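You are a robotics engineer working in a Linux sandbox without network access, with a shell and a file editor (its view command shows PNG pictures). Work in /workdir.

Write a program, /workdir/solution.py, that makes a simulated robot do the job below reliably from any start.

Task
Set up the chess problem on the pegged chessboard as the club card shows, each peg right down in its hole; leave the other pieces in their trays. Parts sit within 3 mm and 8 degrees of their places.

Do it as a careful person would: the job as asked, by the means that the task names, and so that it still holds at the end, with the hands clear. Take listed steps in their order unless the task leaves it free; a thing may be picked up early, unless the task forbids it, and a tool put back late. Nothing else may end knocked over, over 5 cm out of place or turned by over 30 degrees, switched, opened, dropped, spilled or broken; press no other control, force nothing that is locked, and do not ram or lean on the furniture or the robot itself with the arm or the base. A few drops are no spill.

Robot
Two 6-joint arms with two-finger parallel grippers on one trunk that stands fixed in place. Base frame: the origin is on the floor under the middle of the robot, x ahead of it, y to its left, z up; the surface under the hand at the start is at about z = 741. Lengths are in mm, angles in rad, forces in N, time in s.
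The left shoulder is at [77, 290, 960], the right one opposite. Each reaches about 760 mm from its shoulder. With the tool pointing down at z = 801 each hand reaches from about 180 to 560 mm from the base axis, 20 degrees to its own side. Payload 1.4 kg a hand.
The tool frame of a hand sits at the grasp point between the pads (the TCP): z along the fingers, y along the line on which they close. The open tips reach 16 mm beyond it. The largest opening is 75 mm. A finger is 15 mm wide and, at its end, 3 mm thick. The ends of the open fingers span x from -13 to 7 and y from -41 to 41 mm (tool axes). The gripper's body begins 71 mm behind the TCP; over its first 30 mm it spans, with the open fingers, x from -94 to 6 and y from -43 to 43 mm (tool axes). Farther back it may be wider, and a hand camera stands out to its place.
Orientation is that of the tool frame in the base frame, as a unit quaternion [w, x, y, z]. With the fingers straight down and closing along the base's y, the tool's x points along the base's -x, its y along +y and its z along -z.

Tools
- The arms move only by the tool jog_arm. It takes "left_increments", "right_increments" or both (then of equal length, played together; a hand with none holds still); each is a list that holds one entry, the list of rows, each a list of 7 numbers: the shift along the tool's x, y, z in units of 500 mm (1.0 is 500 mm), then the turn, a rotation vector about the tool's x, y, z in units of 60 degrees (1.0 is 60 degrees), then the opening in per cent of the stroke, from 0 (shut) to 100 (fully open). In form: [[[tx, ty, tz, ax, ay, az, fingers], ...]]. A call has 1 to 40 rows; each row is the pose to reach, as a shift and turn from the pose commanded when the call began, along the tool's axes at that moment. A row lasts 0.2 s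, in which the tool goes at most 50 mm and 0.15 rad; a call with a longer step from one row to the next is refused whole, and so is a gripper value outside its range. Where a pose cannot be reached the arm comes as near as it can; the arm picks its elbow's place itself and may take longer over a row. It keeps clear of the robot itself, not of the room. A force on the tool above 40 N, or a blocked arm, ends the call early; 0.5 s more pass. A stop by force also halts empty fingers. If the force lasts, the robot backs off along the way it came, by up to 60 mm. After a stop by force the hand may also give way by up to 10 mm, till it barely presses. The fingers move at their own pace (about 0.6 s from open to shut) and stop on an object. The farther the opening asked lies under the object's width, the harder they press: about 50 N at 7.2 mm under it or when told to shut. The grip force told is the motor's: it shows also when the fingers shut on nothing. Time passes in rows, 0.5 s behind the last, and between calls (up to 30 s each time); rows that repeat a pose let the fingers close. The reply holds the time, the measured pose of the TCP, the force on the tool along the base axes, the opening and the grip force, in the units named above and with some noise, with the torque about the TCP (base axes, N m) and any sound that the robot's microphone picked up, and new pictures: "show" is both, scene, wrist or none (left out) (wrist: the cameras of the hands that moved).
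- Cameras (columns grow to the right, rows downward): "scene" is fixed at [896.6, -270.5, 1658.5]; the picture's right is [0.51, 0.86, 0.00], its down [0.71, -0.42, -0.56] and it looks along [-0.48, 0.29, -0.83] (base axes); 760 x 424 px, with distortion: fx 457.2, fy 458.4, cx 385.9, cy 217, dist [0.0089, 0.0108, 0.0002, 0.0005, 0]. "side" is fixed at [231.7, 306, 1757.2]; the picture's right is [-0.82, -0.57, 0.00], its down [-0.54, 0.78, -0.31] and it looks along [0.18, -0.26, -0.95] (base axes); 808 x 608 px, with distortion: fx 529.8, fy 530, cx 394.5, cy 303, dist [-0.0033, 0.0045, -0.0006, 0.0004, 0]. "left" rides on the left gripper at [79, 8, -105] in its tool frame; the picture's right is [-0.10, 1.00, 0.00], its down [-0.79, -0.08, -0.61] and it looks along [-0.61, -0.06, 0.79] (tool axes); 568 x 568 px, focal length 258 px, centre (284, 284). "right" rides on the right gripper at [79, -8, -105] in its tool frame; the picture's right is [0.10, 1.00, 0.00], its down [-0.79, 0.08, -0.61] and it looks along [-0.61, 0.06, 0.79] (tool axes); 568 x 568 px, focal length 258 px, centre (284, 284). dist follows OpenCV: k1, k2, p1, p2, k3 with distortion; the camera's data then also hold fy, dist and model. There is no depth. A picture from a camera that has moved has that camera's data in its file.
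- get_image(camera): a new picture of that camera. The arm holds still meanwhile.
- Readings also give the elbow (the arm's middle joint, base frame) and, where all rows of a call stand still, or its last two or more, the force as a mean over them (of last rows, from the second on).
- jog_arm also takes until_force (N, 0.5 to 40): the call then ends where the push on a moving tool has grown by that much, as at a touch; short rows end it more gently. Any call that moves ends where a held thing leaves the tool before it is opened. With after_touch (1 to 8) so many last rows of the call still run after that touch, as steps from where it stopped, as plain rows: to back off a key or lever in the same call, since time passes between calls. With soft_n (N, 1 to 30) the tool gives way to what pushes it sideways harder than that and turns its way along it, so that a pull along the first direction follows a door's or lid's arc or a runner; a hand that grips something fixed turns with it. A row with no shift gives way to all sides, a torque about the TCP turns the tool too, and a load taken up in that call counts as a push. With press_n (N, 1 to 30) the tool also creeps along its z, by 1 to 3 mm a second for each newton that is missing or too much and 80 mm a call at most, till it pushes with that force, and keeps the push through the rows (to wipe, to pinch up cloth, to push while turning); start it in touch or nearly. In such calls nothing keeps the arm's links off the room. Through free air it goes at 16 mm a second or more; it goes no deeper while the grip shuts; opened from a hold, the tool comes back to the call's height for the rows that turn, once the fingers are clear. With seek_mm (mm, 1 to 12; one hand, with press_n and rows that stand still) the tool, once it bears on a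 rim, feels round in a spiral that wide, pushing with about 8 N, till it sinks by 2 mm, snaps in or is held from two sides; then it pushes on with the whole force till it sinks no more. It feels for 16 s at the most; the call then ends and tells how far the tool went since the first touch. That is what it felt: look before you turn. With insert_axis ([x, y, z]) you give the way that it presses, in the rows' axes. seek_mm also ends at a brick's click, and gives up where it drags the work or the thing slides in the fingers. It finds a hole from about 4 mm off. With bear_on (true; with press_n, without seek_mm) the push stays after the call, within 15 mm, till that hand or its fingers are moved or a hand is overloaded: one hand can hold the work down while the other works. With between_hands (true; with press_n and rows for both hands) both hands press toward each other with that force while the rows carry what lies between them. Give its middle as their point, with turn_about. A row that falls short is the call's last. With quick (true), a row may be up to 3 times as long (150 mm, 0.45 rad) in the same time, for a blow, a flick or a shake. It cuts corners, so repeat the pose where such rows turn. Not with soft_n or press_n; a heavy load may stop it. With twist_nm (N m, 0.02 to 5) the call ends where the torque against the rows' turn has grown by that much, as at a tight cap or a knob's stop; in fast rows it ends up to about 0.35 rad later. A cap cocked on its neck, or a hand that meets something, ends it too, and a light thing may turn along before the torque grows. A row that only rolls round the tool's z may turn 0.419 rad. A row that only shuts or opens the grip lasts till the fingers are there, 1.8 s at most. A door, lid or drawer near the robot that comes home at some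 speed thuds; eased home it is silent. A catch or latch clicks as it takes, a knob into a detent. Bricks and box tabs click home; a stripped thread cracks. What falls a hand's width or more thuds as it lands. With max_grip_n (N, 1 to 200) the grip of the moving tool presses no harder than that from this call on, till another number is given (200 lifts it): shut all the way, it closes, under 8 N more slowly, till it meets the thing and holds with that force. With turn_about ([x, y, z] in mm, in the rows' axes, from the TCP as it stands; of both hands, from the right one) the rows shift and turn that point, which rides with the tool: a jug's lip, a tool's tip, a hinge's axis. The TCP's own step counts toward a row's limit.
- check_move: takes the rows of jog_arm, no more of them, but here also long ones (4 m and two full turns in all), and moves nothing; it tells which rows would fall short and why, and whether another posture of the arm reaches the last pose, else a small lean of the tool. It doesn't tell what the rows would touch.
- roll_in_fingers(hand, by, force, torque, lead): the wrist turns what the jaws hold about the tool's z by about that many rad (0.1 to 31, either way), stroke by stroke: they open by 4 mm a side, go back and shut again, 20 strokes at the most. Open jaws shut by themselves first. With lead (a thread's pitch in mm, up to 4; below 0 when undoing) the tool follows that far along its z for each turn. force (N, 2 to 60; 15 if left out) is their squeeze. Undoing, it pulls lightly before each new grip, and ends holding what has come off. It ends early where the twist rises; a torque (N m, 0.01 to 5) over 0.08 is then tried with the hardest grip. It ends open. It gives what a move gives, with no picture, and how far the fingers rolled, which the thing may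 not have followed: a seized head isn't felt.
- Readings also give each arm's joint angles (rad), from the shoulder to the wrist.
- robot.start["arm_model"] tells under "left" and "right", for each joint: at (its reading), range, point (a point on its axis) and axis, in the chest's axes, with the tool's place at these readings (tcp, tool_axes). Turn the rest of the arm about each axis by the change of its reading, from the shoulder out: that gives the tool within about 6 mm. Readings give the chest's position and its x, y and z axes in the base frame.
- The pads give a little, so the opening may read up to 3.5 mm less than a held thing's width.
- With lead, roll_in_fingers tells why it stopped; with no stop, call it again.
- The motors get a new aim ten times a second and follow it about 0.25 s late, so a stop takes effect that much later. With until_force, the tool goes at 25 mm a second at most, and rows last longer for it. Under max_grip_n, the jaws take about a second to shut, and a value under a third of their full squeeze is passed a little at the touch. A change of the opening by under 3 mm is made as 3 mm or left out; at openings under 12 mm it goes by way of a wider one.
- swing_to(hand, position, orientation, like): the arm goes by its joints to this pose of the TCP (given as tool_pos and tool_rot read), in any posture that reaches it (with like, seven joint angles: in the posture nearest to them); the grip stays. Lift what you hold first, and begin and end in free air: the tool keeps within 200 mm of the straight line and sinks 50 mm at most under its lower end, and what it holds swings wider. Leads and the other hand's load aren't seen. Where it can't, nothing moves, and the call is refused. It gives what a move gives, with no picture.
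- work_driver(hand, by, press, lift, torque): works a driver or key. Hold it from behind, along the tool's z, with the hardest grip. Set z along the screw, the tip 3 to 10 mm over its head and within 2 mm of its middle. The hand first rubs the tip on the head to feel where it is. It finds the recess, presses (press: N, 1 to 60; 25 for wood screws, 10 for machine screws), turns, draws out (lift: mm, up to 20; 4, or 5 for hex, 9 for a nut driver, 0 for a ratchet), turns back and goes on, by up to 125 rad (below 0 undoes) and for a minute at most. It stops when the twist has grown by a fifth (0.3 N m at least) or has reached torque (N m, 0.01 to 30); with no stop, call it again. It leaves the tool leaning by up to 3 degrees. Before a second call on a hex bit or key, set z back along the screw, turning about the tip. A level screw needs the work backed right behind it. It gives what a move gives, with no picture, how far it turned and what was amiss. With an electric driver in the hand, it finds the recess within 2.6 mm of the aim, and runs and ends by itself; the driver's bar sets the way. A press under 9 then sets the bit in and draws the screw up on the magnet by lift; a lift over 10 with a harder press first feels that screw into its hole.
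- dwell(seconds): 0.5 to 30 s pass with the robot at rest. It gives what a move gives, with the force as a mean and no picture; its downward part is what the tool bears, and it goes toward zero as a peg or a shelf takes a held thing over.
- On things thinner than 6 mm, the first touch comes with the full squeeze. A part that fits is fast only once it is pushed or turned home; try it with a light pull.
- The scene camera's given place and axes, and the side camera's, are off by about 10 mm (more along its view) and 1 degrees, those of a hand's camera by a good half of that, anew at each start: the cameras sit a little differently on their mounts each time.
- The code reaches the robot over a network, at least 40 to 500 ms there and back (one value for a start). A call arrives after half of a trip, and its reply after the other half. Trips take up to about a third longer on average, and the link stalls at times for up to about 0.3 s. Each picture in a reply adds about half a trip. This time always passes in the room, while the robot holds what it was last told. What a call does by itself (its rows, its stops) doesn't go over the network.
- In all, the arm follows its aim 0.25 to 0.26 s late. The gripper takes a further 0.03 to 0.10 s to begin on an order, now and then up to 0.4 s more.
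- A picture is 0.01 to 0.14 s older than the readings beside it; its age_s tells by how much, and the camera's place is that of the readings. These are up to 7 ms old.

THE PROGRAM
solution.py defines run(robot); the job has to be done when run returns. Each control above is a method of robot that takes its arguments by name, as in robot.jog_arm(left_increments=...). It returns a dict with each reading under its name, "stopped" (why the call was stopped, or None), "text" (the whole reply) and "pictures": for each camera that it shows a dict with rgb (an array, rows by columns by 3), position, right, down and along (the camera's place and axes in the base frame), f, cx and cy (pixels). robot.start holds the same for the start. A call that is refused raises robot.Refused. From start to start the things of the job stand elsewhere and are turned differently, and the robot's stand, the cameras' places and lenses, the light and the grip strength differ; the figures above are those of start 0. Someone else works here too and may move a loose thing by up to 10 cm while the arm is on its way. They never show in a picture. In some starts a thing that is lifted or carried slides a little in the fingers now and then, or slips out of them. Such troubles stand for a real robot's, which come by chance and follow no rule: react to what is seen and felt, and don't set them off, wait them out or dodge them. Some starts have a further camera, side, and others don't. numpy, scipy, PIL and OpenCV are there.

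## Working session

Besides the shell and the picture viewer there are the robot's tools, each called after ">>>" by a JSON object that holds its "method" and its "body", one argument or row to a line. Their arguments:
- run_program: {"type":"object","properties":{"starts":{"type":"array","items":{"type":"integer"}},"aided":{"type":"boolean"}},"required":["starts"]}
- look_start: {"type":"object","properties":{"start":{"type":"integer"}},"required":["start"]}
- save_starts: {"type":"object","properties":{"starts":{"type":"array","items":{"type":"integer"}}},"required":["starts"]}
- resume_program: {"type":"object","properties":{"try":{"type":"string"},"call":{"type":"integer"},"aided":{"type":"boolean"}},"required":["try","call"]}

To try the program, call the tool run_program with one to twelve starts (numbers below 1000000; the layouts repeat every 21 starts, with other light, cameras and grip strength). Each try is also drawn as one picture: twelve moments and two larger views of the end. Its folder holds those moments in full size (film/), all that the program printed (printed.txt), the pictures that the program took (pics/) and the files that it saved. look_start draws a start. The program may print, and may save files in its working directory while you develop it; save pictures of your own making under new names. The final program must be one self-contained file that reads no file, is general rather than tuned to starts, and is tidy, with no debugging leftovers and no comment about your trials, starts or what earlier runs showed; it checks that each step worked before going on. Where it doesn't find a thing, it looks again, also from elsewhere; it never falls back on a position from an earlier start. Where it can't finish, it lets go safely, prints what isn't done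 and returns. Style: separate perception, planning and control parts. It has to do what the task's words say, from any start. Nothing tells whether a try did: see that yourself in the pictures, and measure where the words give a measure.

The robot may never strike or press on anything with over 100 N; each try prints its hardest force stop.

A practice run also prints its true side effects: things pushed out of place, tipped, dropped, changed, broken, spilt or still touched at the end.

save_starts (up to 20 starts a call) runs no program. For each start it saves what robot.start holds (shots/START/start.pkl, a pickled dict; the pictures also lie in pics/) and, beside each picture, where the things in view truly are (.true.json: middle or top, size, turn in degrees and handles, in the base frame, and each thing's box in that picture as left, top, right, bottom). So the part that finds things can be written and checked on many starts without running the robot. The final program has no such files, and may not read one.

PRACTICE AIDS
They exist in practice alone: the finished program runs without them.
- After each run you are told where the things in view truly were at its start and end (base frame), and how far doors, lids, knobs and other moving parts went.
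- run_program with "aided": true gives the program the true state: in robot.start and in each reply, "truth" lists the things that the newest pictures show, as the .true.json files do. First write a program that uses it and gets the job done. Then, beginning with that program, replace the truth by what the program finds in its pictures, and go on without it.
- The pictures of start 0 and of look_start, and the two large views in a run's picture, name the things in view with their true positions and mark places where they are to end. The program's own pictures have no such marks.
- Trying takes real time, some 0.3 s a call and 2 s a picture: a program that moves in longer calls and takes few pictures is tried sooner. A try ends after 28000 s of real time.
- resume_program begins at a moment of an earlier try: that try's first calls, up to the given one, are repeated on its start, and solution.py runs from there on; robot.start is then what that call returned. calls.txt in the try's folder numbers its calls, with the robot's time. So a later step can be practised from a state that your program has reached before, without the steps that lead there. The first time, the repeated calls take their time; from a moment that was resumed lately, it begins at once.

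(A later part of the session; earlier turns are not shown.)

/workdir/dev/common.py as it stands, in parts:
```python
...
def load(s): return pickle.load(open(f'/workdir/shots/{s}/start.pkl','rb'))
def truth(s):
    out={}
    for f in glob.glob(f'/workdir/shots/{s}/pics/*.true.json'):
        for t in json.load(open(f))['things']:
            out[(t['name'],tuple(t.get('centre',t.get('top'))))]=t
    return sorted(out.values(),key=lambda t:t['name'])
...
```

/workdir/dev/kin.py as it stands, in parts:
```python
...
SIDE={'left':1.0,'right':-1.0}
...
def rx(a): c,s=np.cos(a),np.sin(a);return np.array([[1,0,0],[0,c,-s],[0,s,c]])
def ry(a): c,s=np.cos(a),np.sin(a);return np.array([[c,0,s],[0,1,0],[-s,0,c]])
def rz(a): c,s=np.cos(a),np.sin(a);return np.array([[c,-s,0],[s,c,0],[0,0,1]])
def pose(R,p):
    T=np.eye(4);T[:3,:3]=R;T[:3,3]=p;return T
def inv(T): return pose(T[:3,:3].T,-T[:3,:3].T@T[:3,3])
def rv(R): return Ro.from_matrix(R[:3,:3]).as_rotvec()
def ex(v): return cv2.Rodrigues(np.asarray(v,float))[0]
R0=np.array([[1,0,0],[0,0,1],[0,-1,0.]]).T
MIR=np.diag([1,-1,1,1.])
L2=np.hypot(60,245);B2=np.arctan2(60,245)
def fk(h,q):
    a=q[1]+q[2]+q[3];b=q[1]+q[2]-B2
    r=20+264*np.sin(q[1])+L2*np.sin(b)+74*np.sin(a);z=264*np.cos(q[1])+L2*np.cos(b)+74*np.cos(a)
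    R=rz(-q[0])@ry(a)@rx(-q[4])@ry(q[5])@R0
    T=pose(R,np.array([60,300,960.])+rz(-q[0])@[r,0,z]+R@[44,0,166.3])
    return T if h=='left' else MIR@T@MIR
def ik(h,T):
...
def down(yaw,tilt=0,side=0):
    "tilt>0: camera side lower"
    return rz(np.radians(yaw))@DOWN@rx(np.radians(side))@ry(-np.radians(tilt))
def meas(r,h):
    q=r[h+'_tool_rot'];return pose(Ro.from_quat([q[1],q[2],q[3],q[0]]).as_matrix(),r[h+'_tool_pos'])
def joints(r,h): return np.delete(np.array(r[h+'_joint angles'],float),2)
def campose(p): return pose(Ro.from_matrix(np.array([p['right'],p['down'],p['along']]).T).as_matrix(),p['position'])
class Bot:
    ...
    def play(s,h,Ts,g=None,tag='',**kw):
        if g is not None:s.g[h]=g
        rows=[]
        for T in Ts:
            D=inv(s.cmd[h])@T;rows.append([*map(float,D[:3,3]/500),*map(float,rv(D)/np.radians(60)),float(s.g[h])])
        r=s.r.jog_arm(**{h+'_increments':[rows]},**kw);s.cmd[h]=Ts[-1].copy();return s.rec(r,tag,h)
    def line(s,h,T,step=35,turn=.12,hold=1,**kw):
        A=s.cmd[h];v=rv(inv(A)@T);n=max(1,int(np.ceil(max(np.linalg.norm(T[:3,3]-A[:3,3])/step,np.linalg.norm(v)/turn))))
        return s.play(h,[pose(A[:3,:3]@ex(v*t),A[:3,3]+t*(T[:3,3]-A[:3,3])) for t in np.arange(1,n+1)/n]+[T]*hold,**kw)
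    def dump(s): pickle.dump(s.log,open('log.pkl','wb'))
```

View /workdir/v/a.png

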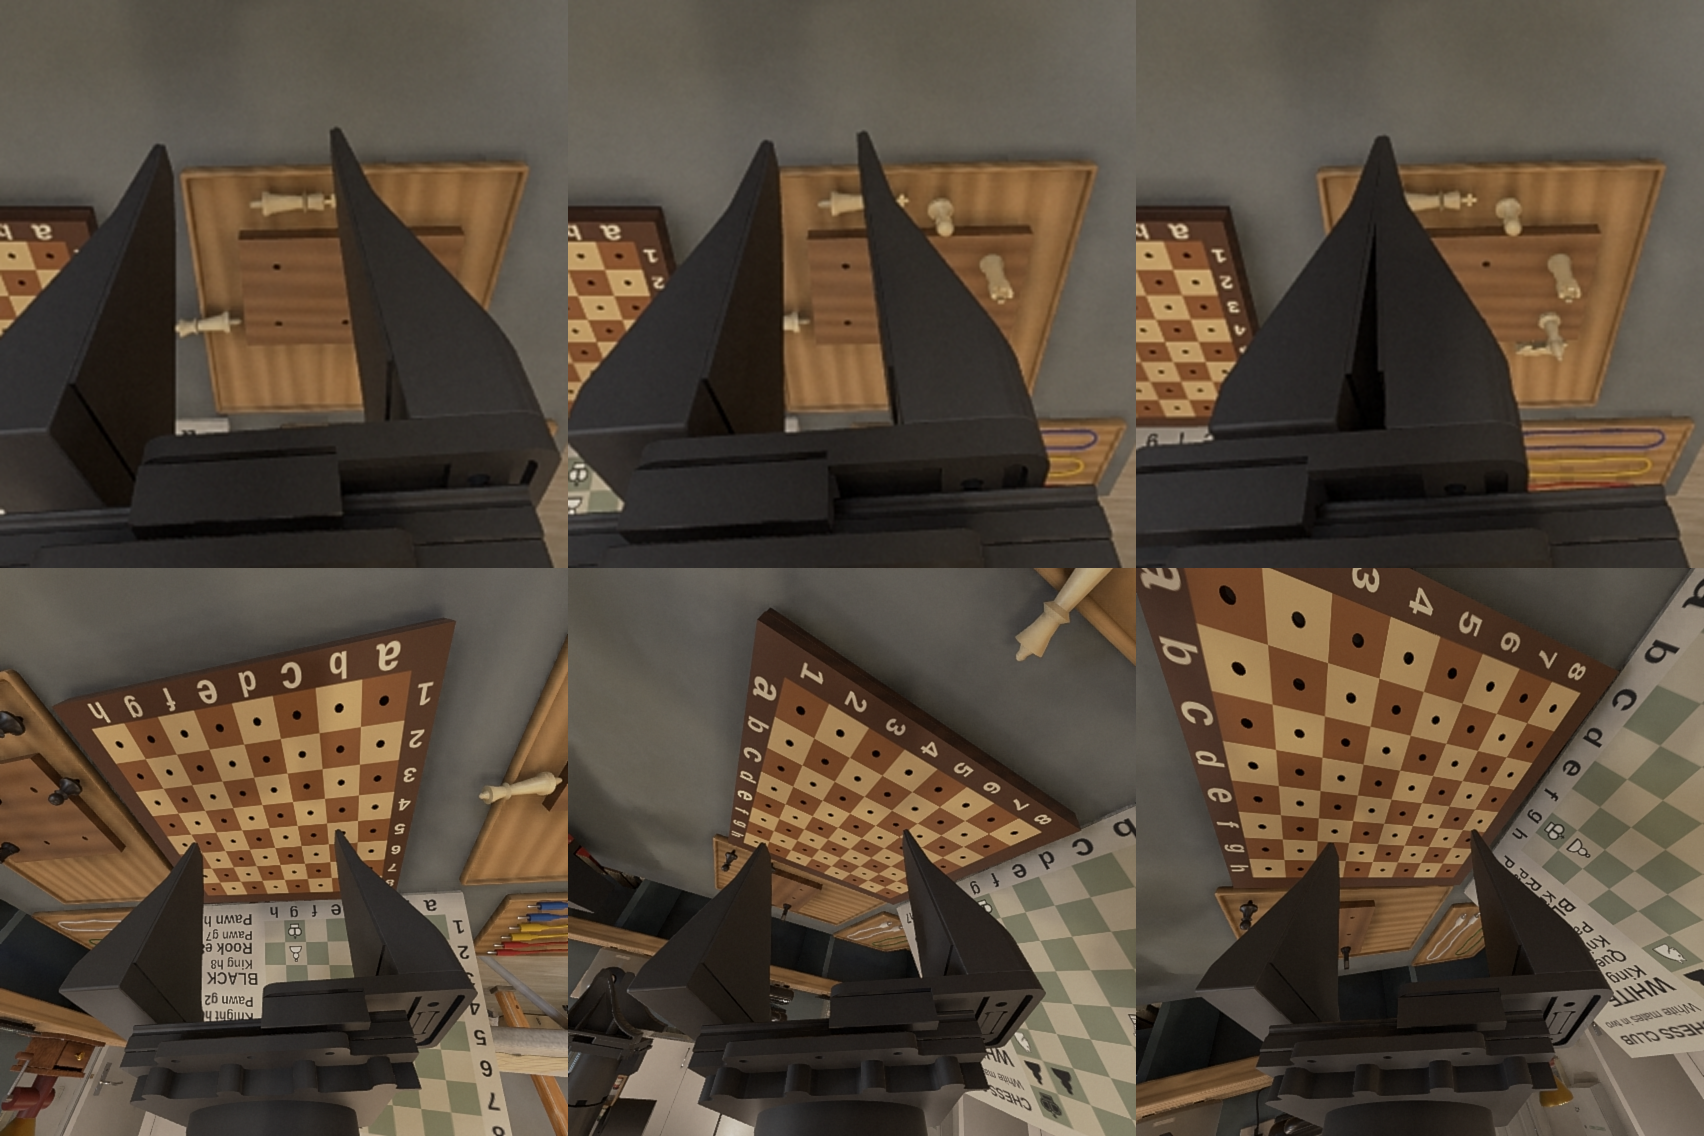

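```bash
cd /workdir/dev; cat > brd.py <<'E'
from kin import *
from scipy import ndimage as ni
F=257.8;K=np.array([[F,0,283.5],[0,F,283.5],[0,0,1]])
def pr(C,X):
    d=(X-C[:3,3])@C[:3,:3];z=np.maximum(d[...,2:],1e-3);return 283.5+F*d[...,:2]/z
def samp(im,uv):
    u=uv.reshape(-1,uv.shape[-2],2).astype(np.float32)
    return cv2.remap(im,u,None,cv2.INTER_LINEAR).reshape(uv.shape[:-1]+im.shape[2:])
G=np.array([[i*30,j*30,0.] for i in range(-3,4) for j in range(-3,4)])
SG=np.array([(-1)**(i+j) for i in range(-3,4) for j in range(-3,4)])
def corners(gray,C,rad=6):
    "C camera in board frame"
    n=int(2*(rad+6));t=np.arange(-n,n+1)*.5;P=np.stack(list(np.meshgrid(t,t))+[np.zeros((len(t),)*2)],-1)
    k=np.arange(-12,13);tm=np.outer(np.clip(k/2,-1,1),np.clip(k/2,-1,1)).astype(np.float32)
    X=[];U=[]
    for g,s in zip(G,SG):
        u=pr(C,g)
        if u.min()<8 or u.max()>560: continue
        p=samp(gray,pr(C,g+P));m=-s*cv2.matchTemplate(p,tm,cv2.TM_CCOEFF_NORMED)
        j,i=np.unravel_index(m.argmax(),m.shape)
        if m[j,i]<.88: continue
        c=cv2.cornerSubPix(cv2.GaussianBlur(p,(0,0),1),np.float32([[i+12,j+12]]),(9,9),(-1,-1),(3,20,.01))[0]
        X.append(g);U.append(pr(C,g+[*(c-n)*.5,0]))
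    return np.array(X),np.array(U)
def pnp(X,U,C):
    T=inv(C);r,t=cv2.solvePnPRefineLM(X,U,K,None,rv(T).reshape(3,1).copy(),T[:3,3].reshape(3,1).copy())
    return inv(pose(ex(r.ravel()),t.ravel()))
def locate(rgb,C):
    gray=rgb[...,1].astype(np.float32);t=np.arange(-200,201,2.);P=np.stack(list(np.meshgrid(t,t))+[np.zeros((len(t),)*2)],-1)
    k=np.arange(-136,137,2.);s=np.sin(k*np.pi/30);ins=np.outer(abs(k)<120,abs(k)<120);tm=np.where(ins,-np.sign(np.outer(s,s)),-1.3).astype(np.float32)
    best=[]
    for a in np.radians(np.arange(-8,9,2)):
      for dz in (-20,0,20):
        D=pose(rz(a),[0,0,dz])@C;m=cv2.matchTemplate(samp(gray,pr(D,P)),tm,cv2.TM_CCOEFF_NORMED);j,i=np.unravel_index(m.argmax(),m.shape)
        D[:2,3]-=[2*i-64,2*j-64];best.append((m[j,i],D))
    C=max(best,key=lambda b:b[0])[1]
    for rad in (8,6,2,2):
        X,U=corners(gray,C,rad)
        if len(X)<8:return None
        C=pnp(X,U,C)
    return C,X,U
E
cat > c1.py <<'E'
from brd import *
from common import truth
import sys
from scipy.optimize import least_squares
np.set_printoptions(precision=2,suppress=True,linewidth=200)
def views(run,s):
    import os
    fn=f'../runs/{run}_start{s}/views.pkl'
    if os.path.exists(fn): return pickle.load(open(fn,'rb'))
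    L=pickle.load(open(f'../runs/{run}_start{s}/log.pkl','rb'))
    b=[t for t in truth(s) if t['name']=='pegged chessboard'][0];B=pose(rz(np.radians(b['yaw'])),np.array(b['centre'])+[0,0,11])
    V=[]
    for l in L:
        if l['tag']!='board':continue
        h=l['h'];p=l['pictures'][h];r=locate(p['rgb'],inv(B)@campose(p))
        if r is None: print('none');continue
        V.append(dict(h=h,q=joints(l,h),T=meas(l,h),Cn=campose(p),C=r[0],X=r[1],U=r[2],cmd=l['cmd'],F=l[h+'_contact_force'],M=l[h+'_moment']))
    pickle.dump((B,V),open(fn,'wb'))
    return B,V
if __name__=='__main__':
  for s in (0,5):
    B,V=views('003',s)
    for h in SIDE:
        W=[v for v in V if v['h']==h]
        print(s,h,[(len(v['X']),round(float(np.std(pr(v['C'],v['X'])-v['U'])),2)) for v in W])
        r=cv2.calibrateCamera([v['X'].astype('f4') for v in W],[v['U'].astype('f4') for v in W],(568,568),K.copy(),None,flags=cv2.CALIB_USE_INTRINSIC_GUESS|cv2.CALIB_FIX_K3)
        print(r[0],r[1].ravel(),r[2]*100)
        print('mount',np.std([(inv(v['T'])@v['Cn'])[:3,3] for v in W],0),np.std([(inv(fk(h,v['q']))@v['Cn'])[:3,3] for v in W],0))
        M=inv(W[0]['T'])@W[0]['Cn']
        def d6(x): return pose(ex(np.radians(x[3:6])),x[:3])
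        def res(x):
            o=[]
            for v in W:
                E=inv(fk(h,v['q']+np.radians(x[:6])))@B@d6(x[12:])@v['C']@inv(M@d6(x[6:12]))
                o.append(np.r_[E[:3,3],np.degrees(rv(E))*3])
            return np.r_[np.ravel(o),x*.01,x[12:]*1]
        f=least_squares(res,np.zeros(18));print(f.x);e=f.fun[:-24].reshape(-1,6)/[1,1,1,3,3,3];print('rms',e.std(0))
E
python3 c1.py
```

```text
0 left [(46, 0.09), (46, 0.11), (44, 0.08), (48, 0.1), (42, 0.07), (46, 0.23), (45, 0.2), (35, 0.07), (48, 0.07), (43, 0.29), (46, 0.12), (33, 0.09), (47, 0.09), (45, 0.21), (45, 0.12), (36, 0.06), (47, 0.08), (33, 0.07), (45, 0.09), (47, 0.07), (36, 0.08), (41, 0.09)]
0.1836132286660161 [257.4    0.   283.43   0.   257.93 282.46   0.     0.     1.  ] [[0.03 0.04 0.   0.01 0.  ]]
mount [0.15 0.23 0.14] [0.27 0.19 0.29]
[ -1.08   4.49  -9.42  11.06   1.36  74.17 122.82  58.86  66.18  -0.83 -44.51  58.96  -1.44  -4.12   1.68  -0.85   0.6    2.22]
rms [12.37 11.7   3.86  0.33  0.28  0.43]
0 right [(46, 0.07), (48, 0.09), (45, 0.11), (46, 0.13), (48, 0.07), (49, 0.09), (47, 0.07), (45, 0.08), (47, 0.08), (48, 0.09), (47, 0.09), (44, 0.08), (46, 0.07), (45, 0.08), (47, 0.07), (46, 0.35), (48, 0.06), (44, 0.09), (49, 0.34), (44, 0.09), (49, 0.11), (49, 0.08)]
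0.1887177529827326 [256.35   0.   283.57   0.   258.9  279.96   0.     0.     1.  ] [[0.04 0.01 0.02 0.02 0.  ]]
mount [0.19 0.15 0.18] [0.27 0.23 0.25]
[-0.1  -0.32  0.85 -0.14 -0.28 -9.2   8.69 -0.61 11.24 -0.52 -2.52  3.42  0.4  -0.59  0.11 -0.17  0.72 -0.6 ]
rms [0.56 0.78 0.52 0.09 0.08 0.11]
5 left [(42, 0.09), (47, 0.14), (46, 0.09), (47, 0.08), (45, 0.11), (48, 0.09), (47, 0.29), (49, 0.08), (47, 0.09), (35, 0.14), (42, 0.23), (44, 0.08), (47, 0.11), (44, 0.09), (46, 0.18), (47, 0.11), (46, 0.08), (46, 0.1), (47, 0.2), (43, 0.07), (45, 0.1), (42, 0.09)]
0.18665118682282664 [258.87   0.   283.95   0.   257.64 285.71   0.     0.     1.  ] [[0.13 0.02 0.07 0.06 0.  ]]
mount [0.17 0.12 0.19] [0.28 0.17 0.29]
[ -0.15   1.71  -1.41   1.55   0.69 -10.86 -24.27   6.73  11.02   0.25  10.12 -12.88   1.42   0.05   0.77   0.18  -0.04   2.5 ]
rms [3.73 6.77 2.79 0.33 0.42 0.17]
5 right [(45, 0.11), (47, 0.1), (48, 0.09), (47, 0.1), (44, 0.1), (46, 0.08), (49, 0.08), (47, 0.08), (44, 0.09), (47, 0.1), (46, 0.08), (48, 0.1), (45, 0.1), (41, 0.08), (49, 0.09), (45, 0.1), (43, 0.1), (45, 0.09), (46, 0.09), (47, 0.1), (46, 0.09), (48, 0.09)]
0.1313638412146908 [257.     0.   283.88   0.   257.55 282.16   0.     0.     1.  ] [[ 0.08 -0.07 -0.02  0.06  0.  ]]
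mount [0.16 0.19 0.16] [0.24 0.2  0.32]
[-0.12  0.85 -0.62  1.31  1.45 -8.05 17.08  0.98 -4.95 -0.02 -6.14  7.86  0.66  0.74  0.15 -0.6  -0.16 -0.08]
rms [0.74 1.05 0.45 0.08 0.09 0.13]
```

```bash
cd /workdir/dev; cat > c2.py <<'E'
from c1 import *
def d6(x): return pose(ex(np.radians(x[3:6])),x[:3])
def frames(q):
    a=q[1]+q[2]+q[3];b=q[1]+q[2]-B2
    p2=np.array([20,0,0.]);p3=p2+ry(q[1])@[0,0,264];p4=p3+ry(b)@[0,0,L2];W=p4+ry(a)@[0,0,74];R=ry(a)@rx(-q[4])@ry(q[5])@R0
    return p2,p3,p4,W,R,ry(a)@[-1,0,0]
def grav(q):
    p2,p3,p4,W,R,a5=frames(q)
    ms=[((p2+p3)/2,1.3),((p3+p4)/2,.95),(p4*.3+W*.7,.46),(W,.37),(W+R@[0,0,75],.7)]
    t=lambda p,a,k:sum(np.cross(c-p,[0,0,-9.81e-3*m])@a for c,m in ms[k:])
    y=np.array([0,1,0]);return np.array([0,t(p2,y,0),t(p3,y,1),t(p4,y,2),t(W,a5,4),0])
if __name__=='__main__':
 for s in (0,5):
    B,V=views('003',s)
    for h in SIDE:
        W=[v for v in V if v['h']==h]
        M=inv(W[0]['T'])@W[0]['Cn']
        for v in W:
            v['q']=ik(h,v['Cn']@inv(M));v['g']=grav(v['q']);v['d']=ik(h,v['cmd'])-v['q']
        for mode in (0,1,2):
          def res(x):
            o=[]
            for v in W:
                dq=x[:6]*[1,1,1,1,1,0]+(mode>0)*x[18:24]*v['g']+(mode>1)*x[24:30]*np.tanh(v['d']/.002)
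                E=inv(fk(h,v['q']+np.radians(dq)))@B@d6(x[12:18]*[1,1,1,0,0,1])@v['C']@inv(M@d6(x[6:12]))
                o.append(np.r_[E[:3,3],np.degrees(rv(E))*3])
            return np.r_[np.ravel(o),x*.02,x[12:18]*1]
          f=least_squares(res,np.zeros(30),loss='cauchy',f_scale=2);e=f.fun[:-36].reshape(-1,6)/[1,1,1,3,3,3]
          ok=abs(e).max(1)<8;W=[v for v,k in zip(W,ok) if k]
          print(s,h,mode,'off',f.x[:5],'cam',f.x[6:12],'B',f.x[[12,13,14,17]],'g',f.x[19:23],'bl',f.x[24:]);print('   rms',e[ok].std(0),ok.sum())
E
python3 c2.py
```

```text
0 left 0 off [-0.86  3.17 -5.08  6.87  0.78] cam [12.96 -8.26  5.58 -0.03 -0.18  1.79] B [-0.34 -1.07  0.49  0.08] g [0. 0. 0. 0.] bl [0. 0. 0. 0. 0. 0.]
   rms [1.81 1.83 1.29 0.16 0.19 0.41] 17
0 left 1 off [-0.95  4.52 -7.19  7.39  0.7 ] cam [12.92 -8.36  4.95 -0.08 -0.24  1.95] B [-0.26 -0.65  0.16 -0.14] g [-0.07  0.25 -0.37  0.62] bl [0. 0. 0. 0. 0. 0.]
   rms [1.67 1.7  0.96 0.18 0.26 0.41] 17
0 left 2 off [-0.93  4.74 -7.44  7.31  0.74] cam [12.94 -7.96  4.58 -0.09 -0.23  1.9 ] B [-0.23 -0.59  0.16 -0.11] g [-0.08  0.29 -0.42  1.15] bl [-0.18 -0.09 -0.1   0.07  0.07 -0.  ]
   rms [1.71 1.49 0.77 0.21 0.23 0.41] 17
0 right 0 off [ 0.21 -0.01  0.44  0.19  0.28] cam [-10.15  -0.28  10.22  -0.46   3.3   -4.04] B [ 0.88 -1.57 -0.44 -0.26] g [0. 0. 0. 0.] bl [0. 0. 0. 0. 0. 0.]
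   rms [0.73 0.65 0.62 0.07 0.09 0.12] 22
0 right 1 off [ 0.21 -0.05  0.69  0.14  0.28] cam [-10.08  -0.83  10.89  -0.46   3.27  -4.03] B [ 0.81 -1.32 -0.39 -0.28] g [ 0.   -0.08  0.53  0.19] bl [0. 0. 0. 0. 0. 0.]
   rms [0.72 0.64 0.61 0.07 0.09 0.12] 22
0 right 2 off [ 0.23 -0.27  0.02  0.28  0.28] cam [-10.13  -0.96  11.12  -0.46   3.27  -4.03] B [ 0.81 -1.32 -0.42 -0.27] g [0.02 0.03 0.37 0.16] bl [-0.05 -0.05 -0.05 -0.06  0.01 -0.03]
   rms [0.64 0.65 0.6  0.08 0.09 0.11] 22
5 left 0 off [-0.46  0.13  0.33  1.53  0.48] cam [ 1.26  0.84 13.64  0.06  2.05 -2.52] B [ 6.55 -0.04  0.19  0.52] g [0. 0. 0. 0.] bl [0. 0. 0. 0. 0. 0.]
   rms [0.73 0.71 0.44 0.08 0.11 0.11] 21
5 left 1 off [-0.46  0.08  0.7   1.62  0.48] cam [ 1.12 -0.08 14.74  0.03  2.09 -2.56] B [ 6.23 -0.04  0.11  0.56] g [ 0.   -0.12  0.61  0.57] bl [0. 0. 0. 0. 0. 0.]
   rms [0.68 0.7  0.42 0.08 0.08 0.11] 21
5 left 2 off [-0.48  0.11  0.28  1.61  0.45] cam [ 1.4   0.18 14.44  0.03  2.04 -2.48] B [ 6.21 -0.05  0.11  0.46] g [ 0.01 -0.04  0.52  0.62] bl [-0.1  -0.03 -0.05 -0.05 -0.01 -0.05]
   rms [0.63 0.6  0.38 0.08 0.08 0.08] 21
5 right 0 off [ 0.    1.27 -1.37  1.98  1.85] cam [-0.92  0.07 -6.54 -0.07 -0.98  1.22] B [ 1.14  1.97 -0.16  0.13] g [0. 0. 0. 0.] bl [0. 0. 0. 0. 0. 0.]
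   rms [0.72 0.99 0.62 0.08 0.1  0.11] 22
5 right 1 off [ 0.02  1.81 -2.32  1.95  1.83] cam [-0.97 -0.55 -5.77 -0.07 -0.98  1.18] B [ 1.05  1.52 -0.21  0.18] g [-0.04  0.12  0.49  0.45] bl [0. 0. 0. 0. 0. 0.]
   rms [0.72 0.97 0.64 0.07 0.09 0.11] 22
5 right 2 off [ 0.01  1.96 -1.9   1.75  1.85] cam [-1.03 -0.21 -6.32 -0.04 -1.03  1.24] B [ 1.09  1.61 -0.34  0.13] g [-0.05  0.06  0.52  0.26] bl [-0.12 -0.04 -0.07 -0.01 -0.03 -0.06]
   rms [0.54 0.86 0.65 0.07 0.08 0.1 ] 22
```

```bash
cd /workdir/dev; cat > c3.py <<'E'
from c2 import *
def clean(v):
    for th in (.6,.35,.3):
        e=np.linalg.norm(pr(v['C'],v['X'])-v['U'],axis=1);k=e<th;v['X']=v['X'][k];v['U']=v['U'][k];v['C']=pnp(v['X'],v['U'],v['C'])
if __name__=='__main__':
 for s in (0,5):
    B,V=views('003',s)
    for h in SIDE:
        W=[v for v in V if v['h']==h]
        Ms=[inv(fk(h,v['q']))@v['Cn'] for v in W];M=pose(Ro.from_matrix([m[:3,:3] for m in Ms]).mean().as_matrix(),np.mean(Ms,0)[:3,3])
        for v in W:
            clean(v);v['q0']=v['q'];v['q']=ik(h,v['Cn']@inv(M));v['g']=grav(v['q']);v['d']=ik(h,v['cmd'])-v['q']
        for mode in (0,0,1,2,3):
          def err(x,v):
                dq=x[:6]*[1,1,1,1,1,0]+(mode>0)*x[18:24]*v['g']+(mode>2)*x[24:30]*np.tanh(v['d']/.002)
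                C=v['C'].copy();C[:3,3]*=1+(mode>1)*x[30]*.01
                return inv(B@d6(x[12:18]*[1,1,1,mode>1,mode>1,1]))@fk(h,v['q']+np.radians(dq))@M@d6(x[6:12])@inv(C)
          def res(x):
            o=[]
            for v in W:
                E=err(x,v);o.append(np.r_[E[:3,3],np.degrees(rv(E))*3])
            return np.r_[np.ravel(o),x*.02,x[12:18]*.1]
          f=least_squares(res,np.zeros(31),loss='cauchy',f_scale=1.5);e=f.fun[:-37].reshape(-1,6)/[1,1,1,3,3,3]
          ok=abs(e).max(1)<8;W=[v for v,k in zip(W,ok) if k]
          print(s,h,mode,'off',f.x[:5],'cam',f.x[6:12],'B',f.x[12:18],'g',f.x[19:23],'bl',f.x[24:]);print('   rms',e[ok].std(0),ok.sum())
        if (s,h)==(0,'left'): print(np.c_[e,[v['q'] for v in W]])
E
python3 c3.py
```

```text
0 left 0 off [-0.87  1.87 -7.72 10.84  0.8 ] cam [12.37 -6.04  2.08 -0.07 -0.18  1.74] B [-2.41 -7.09 26.37 -0.    0.    0.17] g [0. 0. 0. 0.] bl [0. 0. 0. 0. 0. 0. 0.]
   rms [2.25 1.75 0.78 0.26 0.12 0.38] 17
0 left 0 off [-0.84  2.87 -7.05  9.22  0.84] cam [12.62 -6.51  2.55 -0.07 -0.17  1.7 ] B [-1.49 -3.88 14.52  0.    0.    0.03] g [0. 0. 0. 0.] bl [0. 0. 0. 0. 0. 0. 0.]
   rms [2.35 1.4  0.82 0.26 0.12 0.38] 17
0 left 1 off [-0.81 -0.28 -6.32 11.38  0.81] cam [12.57 -6.39  2.63 -0.09 -0.23  1.78] B [ -3.02 -10.26  31.12  -0.    -0.    -0.11] g [ 0.1  -0.18  0.18  0.57] bl [0. 0. 0. 0. 0. 0. 0.]
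   rms [2.26 1.95 0.75 0.18 0.13 0.38] 17
0 left 2 off [-0.94  2.6  -6.89  8.26  0.58] cam [12.44 -6.66 -4.88 -0.02  0.06  1.38] B [-2.22 -6.48  2.99 -0.81 -0.06  0.45] g [ 0.05  0.26 -0.57  1.  ] bl [0.  0.  0.  0.  0.  0.  2.7]
   rms [2.27 1.44 0.7  0.21 0.11 0.38] 17
0 left 3 off [-0.89  2.47 -7.25  8.52  0.63] cam [12.12 -6.83 -4.35 -0.    0.08  1.48] B [-2.59 -8.05  3.94 -0.91  0.11  0.41] g [ 0.06  0.3  -0.32  1.27] bl [-0.05 -0.04 -0.08 -0.06  0.   -0.07  2.37]
   rms [2.31 1.34 0.61 0.2  0.12 0.38] 17
[[-1.34 -1.91 -0.67 -0.21 -0.01  0.32  0.52  0.8   1.13  0.94  1.72  0.87]
 [ 0.08  0.5  -0.24  0.15 -0.02 -0.12  0.47  1.01  0.68  1.18  1.48  0.29]
 [ 4.23  2.66  0.55  0.3   0.07 -0.69  0.29  1.18  0.42  1.39  1.14 -0.8 ]
 [ 0.3   0.4  -0.13  0.23  0.11 -0.28  0.51  1.06  0.64  1.04  1.52 -0.77]
 [-0.74 -3.06  0.22 -0.09 -0.07  0.24  0.74  0.85  1.05  1.05  2.01  0.33]
 [-0.35 -0.31  0.16 -0.15 -0.24  0.29  0.33  0.62  1.31  0.79  1.48 -0.63]
 [ 4.15 -1.05 -0.45  0.12  0.11 -0.64  0.41  0.96  0.61  1.4   1.42  0.5 ]
 [ 5.02 -0.45  0.1   0.33  0.19 -0.67  0.55  1.06  0.54  1.28  1.79  1.16]
 [-0.23 -0.92  0.04 -0.11 -0.01  0.08  0.44  0.96  0.84  1.07  1.61 -0.17]
 [-3.67  0.86  0.4  -0.27 -0.06  0.47  0.31  0.58  1.34  0.96  1.33  0.26]
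 [-2.32  0.48 -0.24 -0.28 -0.25  0.42  0.48  0.56  1.41  0.79  1.44 -0.51]
 [-0.72  0.24 -0.29 -0.34 -0.09  0.25  0.48  0.68  1.35  0.79  1.44  0.9 ]
 [-2.37 -1.68 -0.37 -0.01  0.08  0.08  0.47  0.84  0.77  1.32  1.53 -1.09]
 [ 1.14 -0.68 -0.1   0.18  0.06 -0.23  0.55  1.02  0.69  1.13  1.63 -0.18]
 [ 0.62  1.53  2.2  -0.05 -0.07  0.23  0.55  0.43  1.52  0.86  1.75  0.01]
 [ 1.72  1.05  0.07  0.13  0.08 -0.37  0.42  1.06  0.62  1.24  1.4   0.94]
 [ 0.79  0.45  0.19  0.04  0.06 -0.23  0.51  1.04  0.68  1.25  1.46  0.01]]
0 right 0 off [ 0.13 -0.2   0.76  0.14  0.23] cam [-9.94 -0.35  9.71 -0.52  3.3  -4.07] B [ 1.92 -2.5  -0.21 -0.    0.   -0.28] g [0. 0. 0. 0.] bl [0. 0. 0. 0. 0. 0. 0.]
   rms [0.84 0.66 0.62 0.08 0.08 0.11] 22
0 right 0 off [ 0.13 -0.2   0.76  0.14  0.23] cam [-9.94 -0.35  9.71 -0.52  3.3  -4.07] B [ 1.92 -2.5  -0.21 -0.    0.   -0.28] g [0. 0. 0. 0.] bl [0. 0. 0. 0. 0. 0. 0.]
   rms [0.84 0.66 0.62 0.08 0.08 0.11] 22
0 right 1 off [ 0.14 -0.96  2.13  0.27  0.24] cam [-9.87 -1.16 10.67 -0.53  3.29 -4.08] B [ 2.45 -3.19  1.73 -0.   -0.   -0.28] g [ 0.03 -0.26  0.64  0.52] bl [0. 0. 0. 0. 0. 0. 0.]
   rms [0.88 0.6  0.58 0.06 0.08 0.12] 22
0 right 2 off [-0.09 -0.48  0.86  0.3  -0.26] cam [-9.87 -1.   10.58 -0.53  3.13 -3.74] B [ 2.57 -3.42 -1.95 -0.67  0.37 -0.67] g [ 0.03 -0.05  0.48  0.64] bl [0.   0.   0.   0.   0.   0.   0.11]
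   rms [0.71 0.58 0.42 0.05 0.06 0.1 ] 22
0 right 3 off [-0.08 -0.64  0.44  0.29 -0.25] cam [-9.84 -1.25 10.86 -0.53  3.14 -3.74] B [ 2.27 -3.02 -1.93 -0.6   0.42 -0.66] g [0.04 0.04 0.41 0.58] bl [-0.05 -0.04 -0.01 -0.02  0.01 -0.01  0.14]
   rms [0.69 0.56 0.38 0.05 0.06 0.1 ] 22
5 left 0 off [-0.59  0.03  0.31  1.71  0.41] cam [ 1.16  1.75 11.95 -0.02  2.07 -2.47] B [ 7.64 -0.91  2.9   0.    0.    0.61] g [0. 0. 0. 0.] bl [0. 0. 0. 0. 0. 0. 0.]
   rms [0.46 1.02 0.49 0.11 0.08 0.12] 21
5 left 0 off [-0.58 -0.05  0.34  1.74  0.43] cam [ 1.17  1.74 12.02 -0.02  2.07 -2.48] B [ 7.77 -0.92  3.23  0.    0.    0.6 ] g [0. 0. 0. 0.] bl [0. 0. 0. 0. 0. 0. 0.]
   rms [0.48 1.   0.5  0.1  0.08 0.12] 21
5 left 1 off [-0.59 -1.15  1.91  2.06  0.41] cam [ 0.93  0.49 13.42 -0.05  2.11 -2.49] B [ 8.8  -0.99  5.03  0.   -0.    0.63] g [ 0.06 -0.31  0.65  0.67] bl [0. 0. 0. 0. 0. 0. 0.]
   rms [0.42 0.94 0.5  0.09 0.06 0.12] 21
5 left 2 off [-0.68 -0.02  2.11  1.87  0.21] cam [ 1.17  0.75 12.39 -0.01  2.11 -2.56] B [10.28 -1.06 -3.25  0.17 -0.77  0.74] g [ 0.05 -0.36  0.59  1.31] bl [0.   0.   0.   0.   0.   0.   0.62]
   rms [0.35 0.87 0.45 0.05 0.05 0.11] 21
5 left 3 off [-0.74 -0.01  1.54  1.86  0.12] cam [ 1.53  1.15 11.99 -0.02  2.06 -2.51] B [10.03 -1.06 -3.08  0.26 -0.75  0.68] g [ 0.04 -0.24  0.42  1.25] bl [-0.11 -0.04 -0.01 -0.02 -0.03 -0.05  0.77]
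   rms [0.32 0.71 0.35 0.05 0.05 0.08] 21
5 right 0 off [-0.04  0.38 -0.89  2.49  1.79] cam [-0.89  1.73 -9.96 -0.17 -0.95  1.19] B [4.47 5.29 8.31 0.   0.   0.16] g [0. 0. 0. 0.] bl [0. 0. 0. 0. 0. 0. 0.]
   rms [0.96 0.88 0.71 0.09 0.07 0.12] 22
5 right 0 off [-0.04  0.38 -0.89  2.49  1.79] cam [-0.89  1.73 -9.96 -0.17 -0.95  1.19] B [4.47 5.29 8.31 0.   0.   0.16] g [0. 0. 0. 0.] bl [0. 0. 0. 0. 0. 0. 0.]
   rms [0.96 0.88 0.71 0.09 0.07 0.12] 22
5 right 1 off [-0.03 -0.23 -0.86  2.47  1.79] cam [-0.95  0.87 -8.86 -0.17 -0.95  1.17] B [4.6  5.46 8.82 0.   0.   0.18] g [0.03 0.01 0.37 0.43] bl [0. 0. 0. 0. 0. 0. 0.]
   rms [0.93 0.89 0.72 0.08 0.07 0.12] 22
5 right 2 off [-0.17  0.67 -1.74  2.65  1.43] cam [-0.8   1.06 -9.5  -0.12 -1.1   1.51] B [ 5.94  7.17 -0.45  0.21 -0.95 -0.14] g [0.01 0.18 0.07 1.38] bl [0.   0.   0.   0.   0.   0.   0.53]
   rms [0.89 0.8  0.61 0.04 0.06 0.11] 22
5 right 3 off [-0.19  1.52 -1.73  1.93  1.38] cam [-0.76  0.32 -7.3  -0.08 -1.21  1.69] B [ 4.5   5.25 -3.06 -0.06 -0.89 -0.26] g [-0.03  0.06  0.31  0.81] bl [-0.12 -0.06 -0.67 -0.01 -0.05 -0.08 -0.07]
   rms [0.74 0.68 0.52 0.05 0.05 0.07] 22
```

```bash
cd /workdir/dev; cat > c4.py <<'E'
from c3 import *
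def chain(q):
    "frames before each joint + after"
    T=pose(np.eye(3),[60,300,960]);pre=[];post=[]
    for off,R in (([0,0,0],rz(-q[0])),([20,0,0],ry(q[1])),([0,0,264],ry(q[2])),([-60,0,245],ry(q[3])),([0,0,74],rx(-q[4])),([0,0,0],ry(q[5]))):
        T=T@pose(np.eye(3),off);pre.append(T);T=T@pose(R,[0,0,0]);post.append(T)
    return pre,post
AX=np.array([[0,0,-1],[0,1,0],[0,1,0],[0,1,0],[-1,0,0],[0,1,0.]])
def tw(T,p):
    "6x6: effect at point p (world) of local twist [t,r deg]"
    R=T[:3,:3];J=np.zeros((6,6));J[:3,:3]=R;J[3:,3:]=R;J[:3,3:]=np.cross(R.T,p-T[:3,3]).T*np.pi/180;return J
def feats(v,M,B):
    q=v['q'];pre,post=chain(q);T=fk('left',q);p=T[:3,3]
    J=np.array([tw(pre[i],p)[:,3:]@AX[i] for i in range(6)]).T
    return dict(off=J,cam=tw(T@M,p),B=tw(B,p)[:,[0,1,2,5]],g=J*v['g'],bl=J*np.tanh(v['d']/.002),
      linkr=np.hstack([tw(f,p)[:,3:] for f in pre]),linkt=np.hstack([tw(f,p)[:,:3] for f in pre]),
      gain=J*q,h1=np.hstack([J*np.sin(q),J*np.cos(q)]),h2=np.hstack([J*np.sin(2*q),J*np.cos(2*q)]),h3=np.hstack([J*np.sin(3*q),J*np.cos(3*q)]),
      cross=np.hstack([J*x for x in q]),sg=J*np.tanh(v['g']/.1))
def prep(run,s,h):
    B,V=views(run,s);W=[v for v in V if v['h']==h and len(v['X'])>20]
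    Ms=[inv(fk(h,v['q']))@v['Cn'] for v in W];M=pose(Ro.from_matrix([m[:3,:3] for m in Ms]).mean().as_matrix(),np.mean(Ms,0)[:3,3])
    m=(lambda T:T) if h=='left' else (lambda T:MIR@T@MIR)
    for v in W:
        clean(v);v['q']=ik(h,v['Cn']@inv(M));v['g']=grav(v['q']);v['d']=ik(h,v['cmd'])-v['q']
        A=m(B@v['C']@inv(M));N=fk('left',v['q']);v['y']=np.r_[A[:3,3]-N[:3,3],np.degrees(rv(A@inv(N)))];v['f']=feats(v,m(M),m(B))
    return W
w=np.array([1,1,1,4,4,4.])/.25
def fit(W,pri):
    A=np.array([np.hstack([v['f'][k]*p for k,p in pri.items()]) for v in W])*w[:,None];y=np.array([v['y'] for v in W])*w
    A=A.reshape(-1,A.shape[-1]);Ki=np.linalg.inv(A@A.T+np.eye(len(A)));al=Ki@y.ravel()
    loo=np.array([np.linalg.solve(Ki[6*i:6*i+6,6*i:6*i+6],al[6*i:6*i+6]) for i in range(len(W))])/w
    return loo,.5*y.ravel()@al-.5*np.linalg.slogdet(Ki)[1],A.T@al
if __name__=='__main__':
  base=dict(off=2,cam=np.array([8,8,8,3,3,3]),B=.4)
  D=[]
  for s in (0,5):
    for h in SIDE:
        W=prep('003',s,h)
        while True:
            loo,_,_=fit(W,dict(base,linkr=1,g=.3));e=abs(loo).max(1)
            if e.max()<6:break
            W.pop(e.argmax())
        D.append(W)
  print([len(W) for W in D])
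  from scipy.optimize import minimize
  ks=['off','g','bl','linkr','linkt','gain','h1','h2','h3','cross','sg']
  f=minimize(lambda x:sum(fit(W,dict(base,**dict(zip(ks,x))))[1] for W in D),np.full(len(ks),.3),method='L-BFGS-B')
  print(dict(zip(ks,f.x.round(3).tolist())),f.fun)
  for W in D: print(fit(W,dict(base,**dict(zip(ks,f.x))))[0].std(0))
E
python3 c4.py
```

```text
[17, 22, 21, 22]
{'off': 2.162, 'g': 0.136, 'bl': -0.049, 'linkr': 0.722, 'linkt': 3.052, 'gain': 0.173, 'h1': -0.0, 'h2': 0.0, 'h3': 0.228, 'cross': 0.428, 'sg': 0.254} 1128.1320530313133
[0.96 2.8  0.63 0.14 0.21 0.37]
[0.63 1.02 0.51 0.09 0.07 0.14]
[0.5  0.85 0.57 0.07 0.09 0.12]
[0.85 0.85 0.71 0.07 0.07 0.1 ]
```

```bash
cd /workdir/dev; cat >> kin.py <<'E'
    def jmove(s,h,T,hold=2,**kw):
        a,b=ik(h,s.cmd[h]),ik(h,T)
        for n in range(1,38):
            Ts=[fk(h,a+t*(b-a)) for t in np.arange(n+1)/n]
            if all(np.linalg.norm(A[:3,3]-B[:3,3])<40 and np.linalg.norm(rv(inv(A)@B))<.135 for A,B in zip(Ts,Ts[1:])):break
        return s.play(h,Ts[1:]+[T]*hold,**kw)
E
cat > e2.py <<'E'
def run(robot):
    np.set_printoptions(precision=3,suppress=True,linewidth=200)
    b=Bot(robot);tr=robot.start['truth']
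    park={h:pose(down(0),[300,SIDE[h]*330,960]) for h in SIDE}
    for h in SIDE: r=b.line(h,park[h])
    for h in SIDE:
        q0=ik(h,pose(down(-30*SIDE[h],-15),[530,50*SIDE[h],900]))
        for j,(lo,hi) in enumerate([(-.4,.4),(-.35,.1),(-.4,.25),(-.5,.45),(-.55,.55),(-1.6,1.6)]):
            for t in np.linspace(lo,hi,8):
                q=q0.copy();q[j]+=t
                if ik(h,fk(h,q)) is None: continue
                r=b.jmove(h,fk(h,q),show='wrist',tag='board');b.log[-1]['j']=j
                if r['stopped']:print(r['stopped'])
            b.jmove(h,fk(h,q0),show='wrist',tag='board');b.log[-1]['j']=-1
        b.jmove(h,park[h])
        for t in tr:
            if not t['name'].startswith(('white' if h=='left' else 'black')+' pegged'):continue
            c=np.array(t['centre'])
            for yaw,tilt,d in ((0,10,0),(-50,35,50),(50,35,50),(0,35,85)):
                R=down(yaw,tilt);cam=c-rz(np.radians(yaw))@[d,0,0];T=pose(R,cam-R@[79,0,-105]);T[2,3]=845 if h=='right' else 835
                if ik(h,T) is None:continue
                r=b.line(h,T,hold=3,show='wrist',tag=t['name'])
                if r['stopped']:print(r['stopped'])
        b.jmove(h,park[h])
    b.dump()
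E
cat kin.py e2.py > ../solution.py
```

```text
(no output)
```

>>> {"method": "run_program", "body": {
  "starts": [0],
  "aided": true
}}

```text
start 0: the program crashed; ended at 4 s after 2 calls; force stops 0; side effects: none; picture: runs/004_start0/film.png
truly, at the start (base frame, mm): pegged chessboard middle [575.0, 14.0, 752.0], turned -97.0 degrees; white pegged king middle [462.0, 329.0, 755.0], turned 175.0 degrees; white pegged pawn middle [475.0, 387.0, 766.0], turned 138.0 degrees; white pegged knight middle [650.0, 414.0, 754.0], turned 12.0 degrees; white pegged queen middle [588.0, 237.0, 758.0], turned 168.0 degrees; black pegged pawn middle [417.0, -161.0, 766.0], turned -15.0 degrees; black pegged rook middle [460.0, -329.0, 771.0], turned -96.0 degrees; black pegged king middle [469.0, -370.0, 755.0], turned 86.0 degrees; black pegged pawn middle [479.0, -165.0, 766.0], turned 38.0 degrees; black pegged queen middle [466.0, -269.0, 778.0], turned -96.0 degrees; black chessmen tray middle [530.0, -276.0, 750.0], turned -96.0 degrees; black pegged knight middle [529.0, -336.0, 773.0], turned -96.0 degrees; white chessmen tray middle [595.0, 361.0, 750.0], turned -96.0 degrees; white pegged rook middle [536.0, 427.0, 771.0], turned -96.0 degrees
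truly, at the end (base frame, mm): pegged chessboard middle [575.0, 14.0, 752.0], turned -97.0 degrees; white pegged king middle [462.0, 329.0, 755.0], turned 175.0 degrees; white pegged pawn middle [475.0, 387.0, 766.0], turned 138.0 degrees; white pegged knight middle [650.0, 414.0, 754.0], turned 12.0 degrees; white pegged queen middle [588.0, 237.0, 758.0], turned 168.0 degrees; black pegged pawn middle [417.0, -161.0, 766.0], turned -15.0 degrees; black pegged rook middle [460.0, -329.0, 771.0], turned -96.0 degrees; black pegged king middle [469.0, -370.0, 755.0], turned 86.0 degrees; black pegged pawn middle [479.0, -165.0, 766.0], turned 38.0 degrees; black pegged queen middle [466.0, -269.0, 778.0], turned -96.0 degrees; black pegged knight middle [529.0, -336.0, 773.0], turned -96.0 degrees; black chessmen tray middle [530.0, -276.0, 750.0], turned -96.0 degrees; white pegged rook middle [536.0, 427.0, 771.0], turned -96.0 degrees; sandwich press switch middle [395.0, -673.0, 929.0], turned to -7.0 degrees (shut -7.0, open 7.0); white chessmen tray middle [595.0, 361.0, 750.0], turned -96.0 degrees; white pegged bishop middle [606.0, 420.0, 775.0], turned -96.0 degrees
truly, parts that move: sandwich press switch turns from -7 (shut) to 7 (open) degrees: -7 at the start, -7 to -7 on the way, -7 at the end
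Traceback (most recent call last):
  File "solution.py", line 71, in run
    q=q0.copy();q[j]+=t
      ^^^^^^^
AttributeError: 'NoneType' object has no attribute 'copy'
```

```bash
cd /workdir/dev; ls ../runs
```

```text
003_start0
003_start5
004_start0
```

```bash
cd /workdir/dev; python3 -c "
from kin import *
for z in (745,790):
  print('z',z,'rows: tilt, cols: yaw rel. radial 0,30,..180')
  for tilt in (-60,-50,-40,-30,-15,0,15,30,40,50):
    o=[]
    for yaw in range(0,181,30):
        ok=[r for r in range(150,800,10) if ik('left',pose(down(yaw,tilt),[60+r,300,z])) is not None]
        o.append('%3d-%3d'%(ok[0],ok[-1]) if ok else '   -   ')
    print('%4d'%tilt,*o,sep='  ')
from common import *
R=[]
for s in range(21):
    T=truth(s)+truth(s+21 if s<19 else s)
    b=[t for t in T if t['name']=='pegged chessboard'][0];B=pose(rz(np.radians(b['yaw'])),b['centre'])
    sq=lambda n:(B@[(ord(n[0])-100.5)*30,(int(n[1])-4.5)*30,0,1])[:2]
    print(s,'W',[int(np.hypot(*(sq(n)-[60,300]))) for n in 'g1 d5 h6 g2'.split()],'B',[int(np.hypot(*(sq(n)-[60,-300]))) for n in 'h8 e8 g7 h7'.split()],'pieces',max(int(np.hypot(t['centre'][0]-60,t['centre'][1]-300)) for t in T if t['name'].startswith('white peg')),max(int(np.hypot(t['centre'][0]-60,t['centre'][1]+300)) for t in T if t['name'].startswith('black peg')))
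"; sed -i 's/down(-30\*SIDE\[h\],-15),\[530,50\*SIDE\[h\],900\]/down(-30*SIDE[h],5),[500,60*SIDE[h],900]/' e2.py; python3 -c "
from kin import *
print(ik('left',pose(down(-30,5),[500,60,900])))"
```

```text
z 745 rows: tilt, cols: yaw rel. radial 0,30,..180
 -60  150-200  150-220  150-290  150-450  150-580  150-220     -   
 -50  150-250  150-270  150-340  150-480  150-610  150-220     -   
 -40  150-300  150-320  150-390  150-490  150-600     -        -   
 -30  150-350  150-370  150-430  150-510  150-600     -        -   
 -15  150-420  150-440  150-470  150-520  150-580     -        -   
   0  150-490  150-490  150-510  150-530  150-550     -        -   
  15  150-550  150-550  150-540  150-530     -        -        -   
  30  200-610  180-600  150-570  150-530     -        -        -   
  40  240-650  210-640  150-590  200-520     -        -        -   
  50  270-690  240-670  150-600  320-500     -        -        -   
z 790 rows: tilt, cols: yaw rel. radial 0,30,..180
 -60  150-190  150-210  150-270  150-450  150-580  150-180     -   
 -50  150-230  150-260  150-330  150-480  150-620     -        -   
 -40  150-280  150-310  150-380  150-490  150-610     -        -   
 -30  150-340  150-360  150-420  150-510  150-590     -        -   
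 -15  150-420  150-430  150-470  150-520  150-570     -        -   
   0  150-480  150-490  150-500  150-520  150-550     -        -   
  15  150-550  150-540  150-540  150-530     -        -        -   
  30  180-610  160-600  150-570  150-520     -        -        -   
  40  230-650  200-630  150-580  200-510     -        -        -   
  50  270-690  240-670  150-600  320-500     -        -        -   
0 W [531, 597, 675, 556] B [637, 680, 624, 610] pieces 600 470
1 W [524, 574, 661, 547] B [645, 682, 629, 617] pieces 532 589
2 W [415, 484, 558, 440] B [697, 744, 686, 671] pieces 575 592
3 W [654, 510, 600, 635] B [751, 676, 709, 735] pieces 526 601
4 W [370, 508, 435, 384] B [486, 569, 527, 500] pieces 555 594
5 W [446, 544, 435, 446] B [532, 594, 574, 555] pieces 625 586
6 W [471, 531, 612, 495] B [648, 692, 636, 622] pieces 607 557
7 W [558, 591, 687, 579] B [664, 690, 643, 635] pieces 570 639
8 W [530, 566, 660, 551] B [669, 699, 649, 640] pieces 581 621
9 W [464, 534, 609, 490] B [713, 757, 700, 686] pieces 574 606
10 W [504, 553, 641, 527] B [687, 722, 670, 658] pieces 555 595
11 W [429, 515, 578, 456] B [670, 725, 663, 645] pieces 590 559
12 W [476, 528, 614, 499] B [726, 761, 708, 697] pieces 582 650
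13 W [561, 624, 704, 586] B [595, 636, 581, 568] pieces 645 588
14 W [529, 570, 662, 551] B [655, 687, 636, 626] pieces 560 524
15 W [477, 539, 619, 501] B [639, 684, 627, 613] pieces 541 516
16 W [508, 568, 649, 532] B [678, 718, 663, 650] pieces 547 520
17 W [443, 491, 578, 465] B [704, 741, 688, 676] pieces 567 612
18 W [493, 576, 642, 520] B [654, 705, 645, 628] pieces 612 526
19 W [476, 562, 626, 503] B [700, 750, 691, 674] pieces 638 549
20 W [572, 611, 704, 594] B [662, 689, 641, 633] pieces 570 598
None
```

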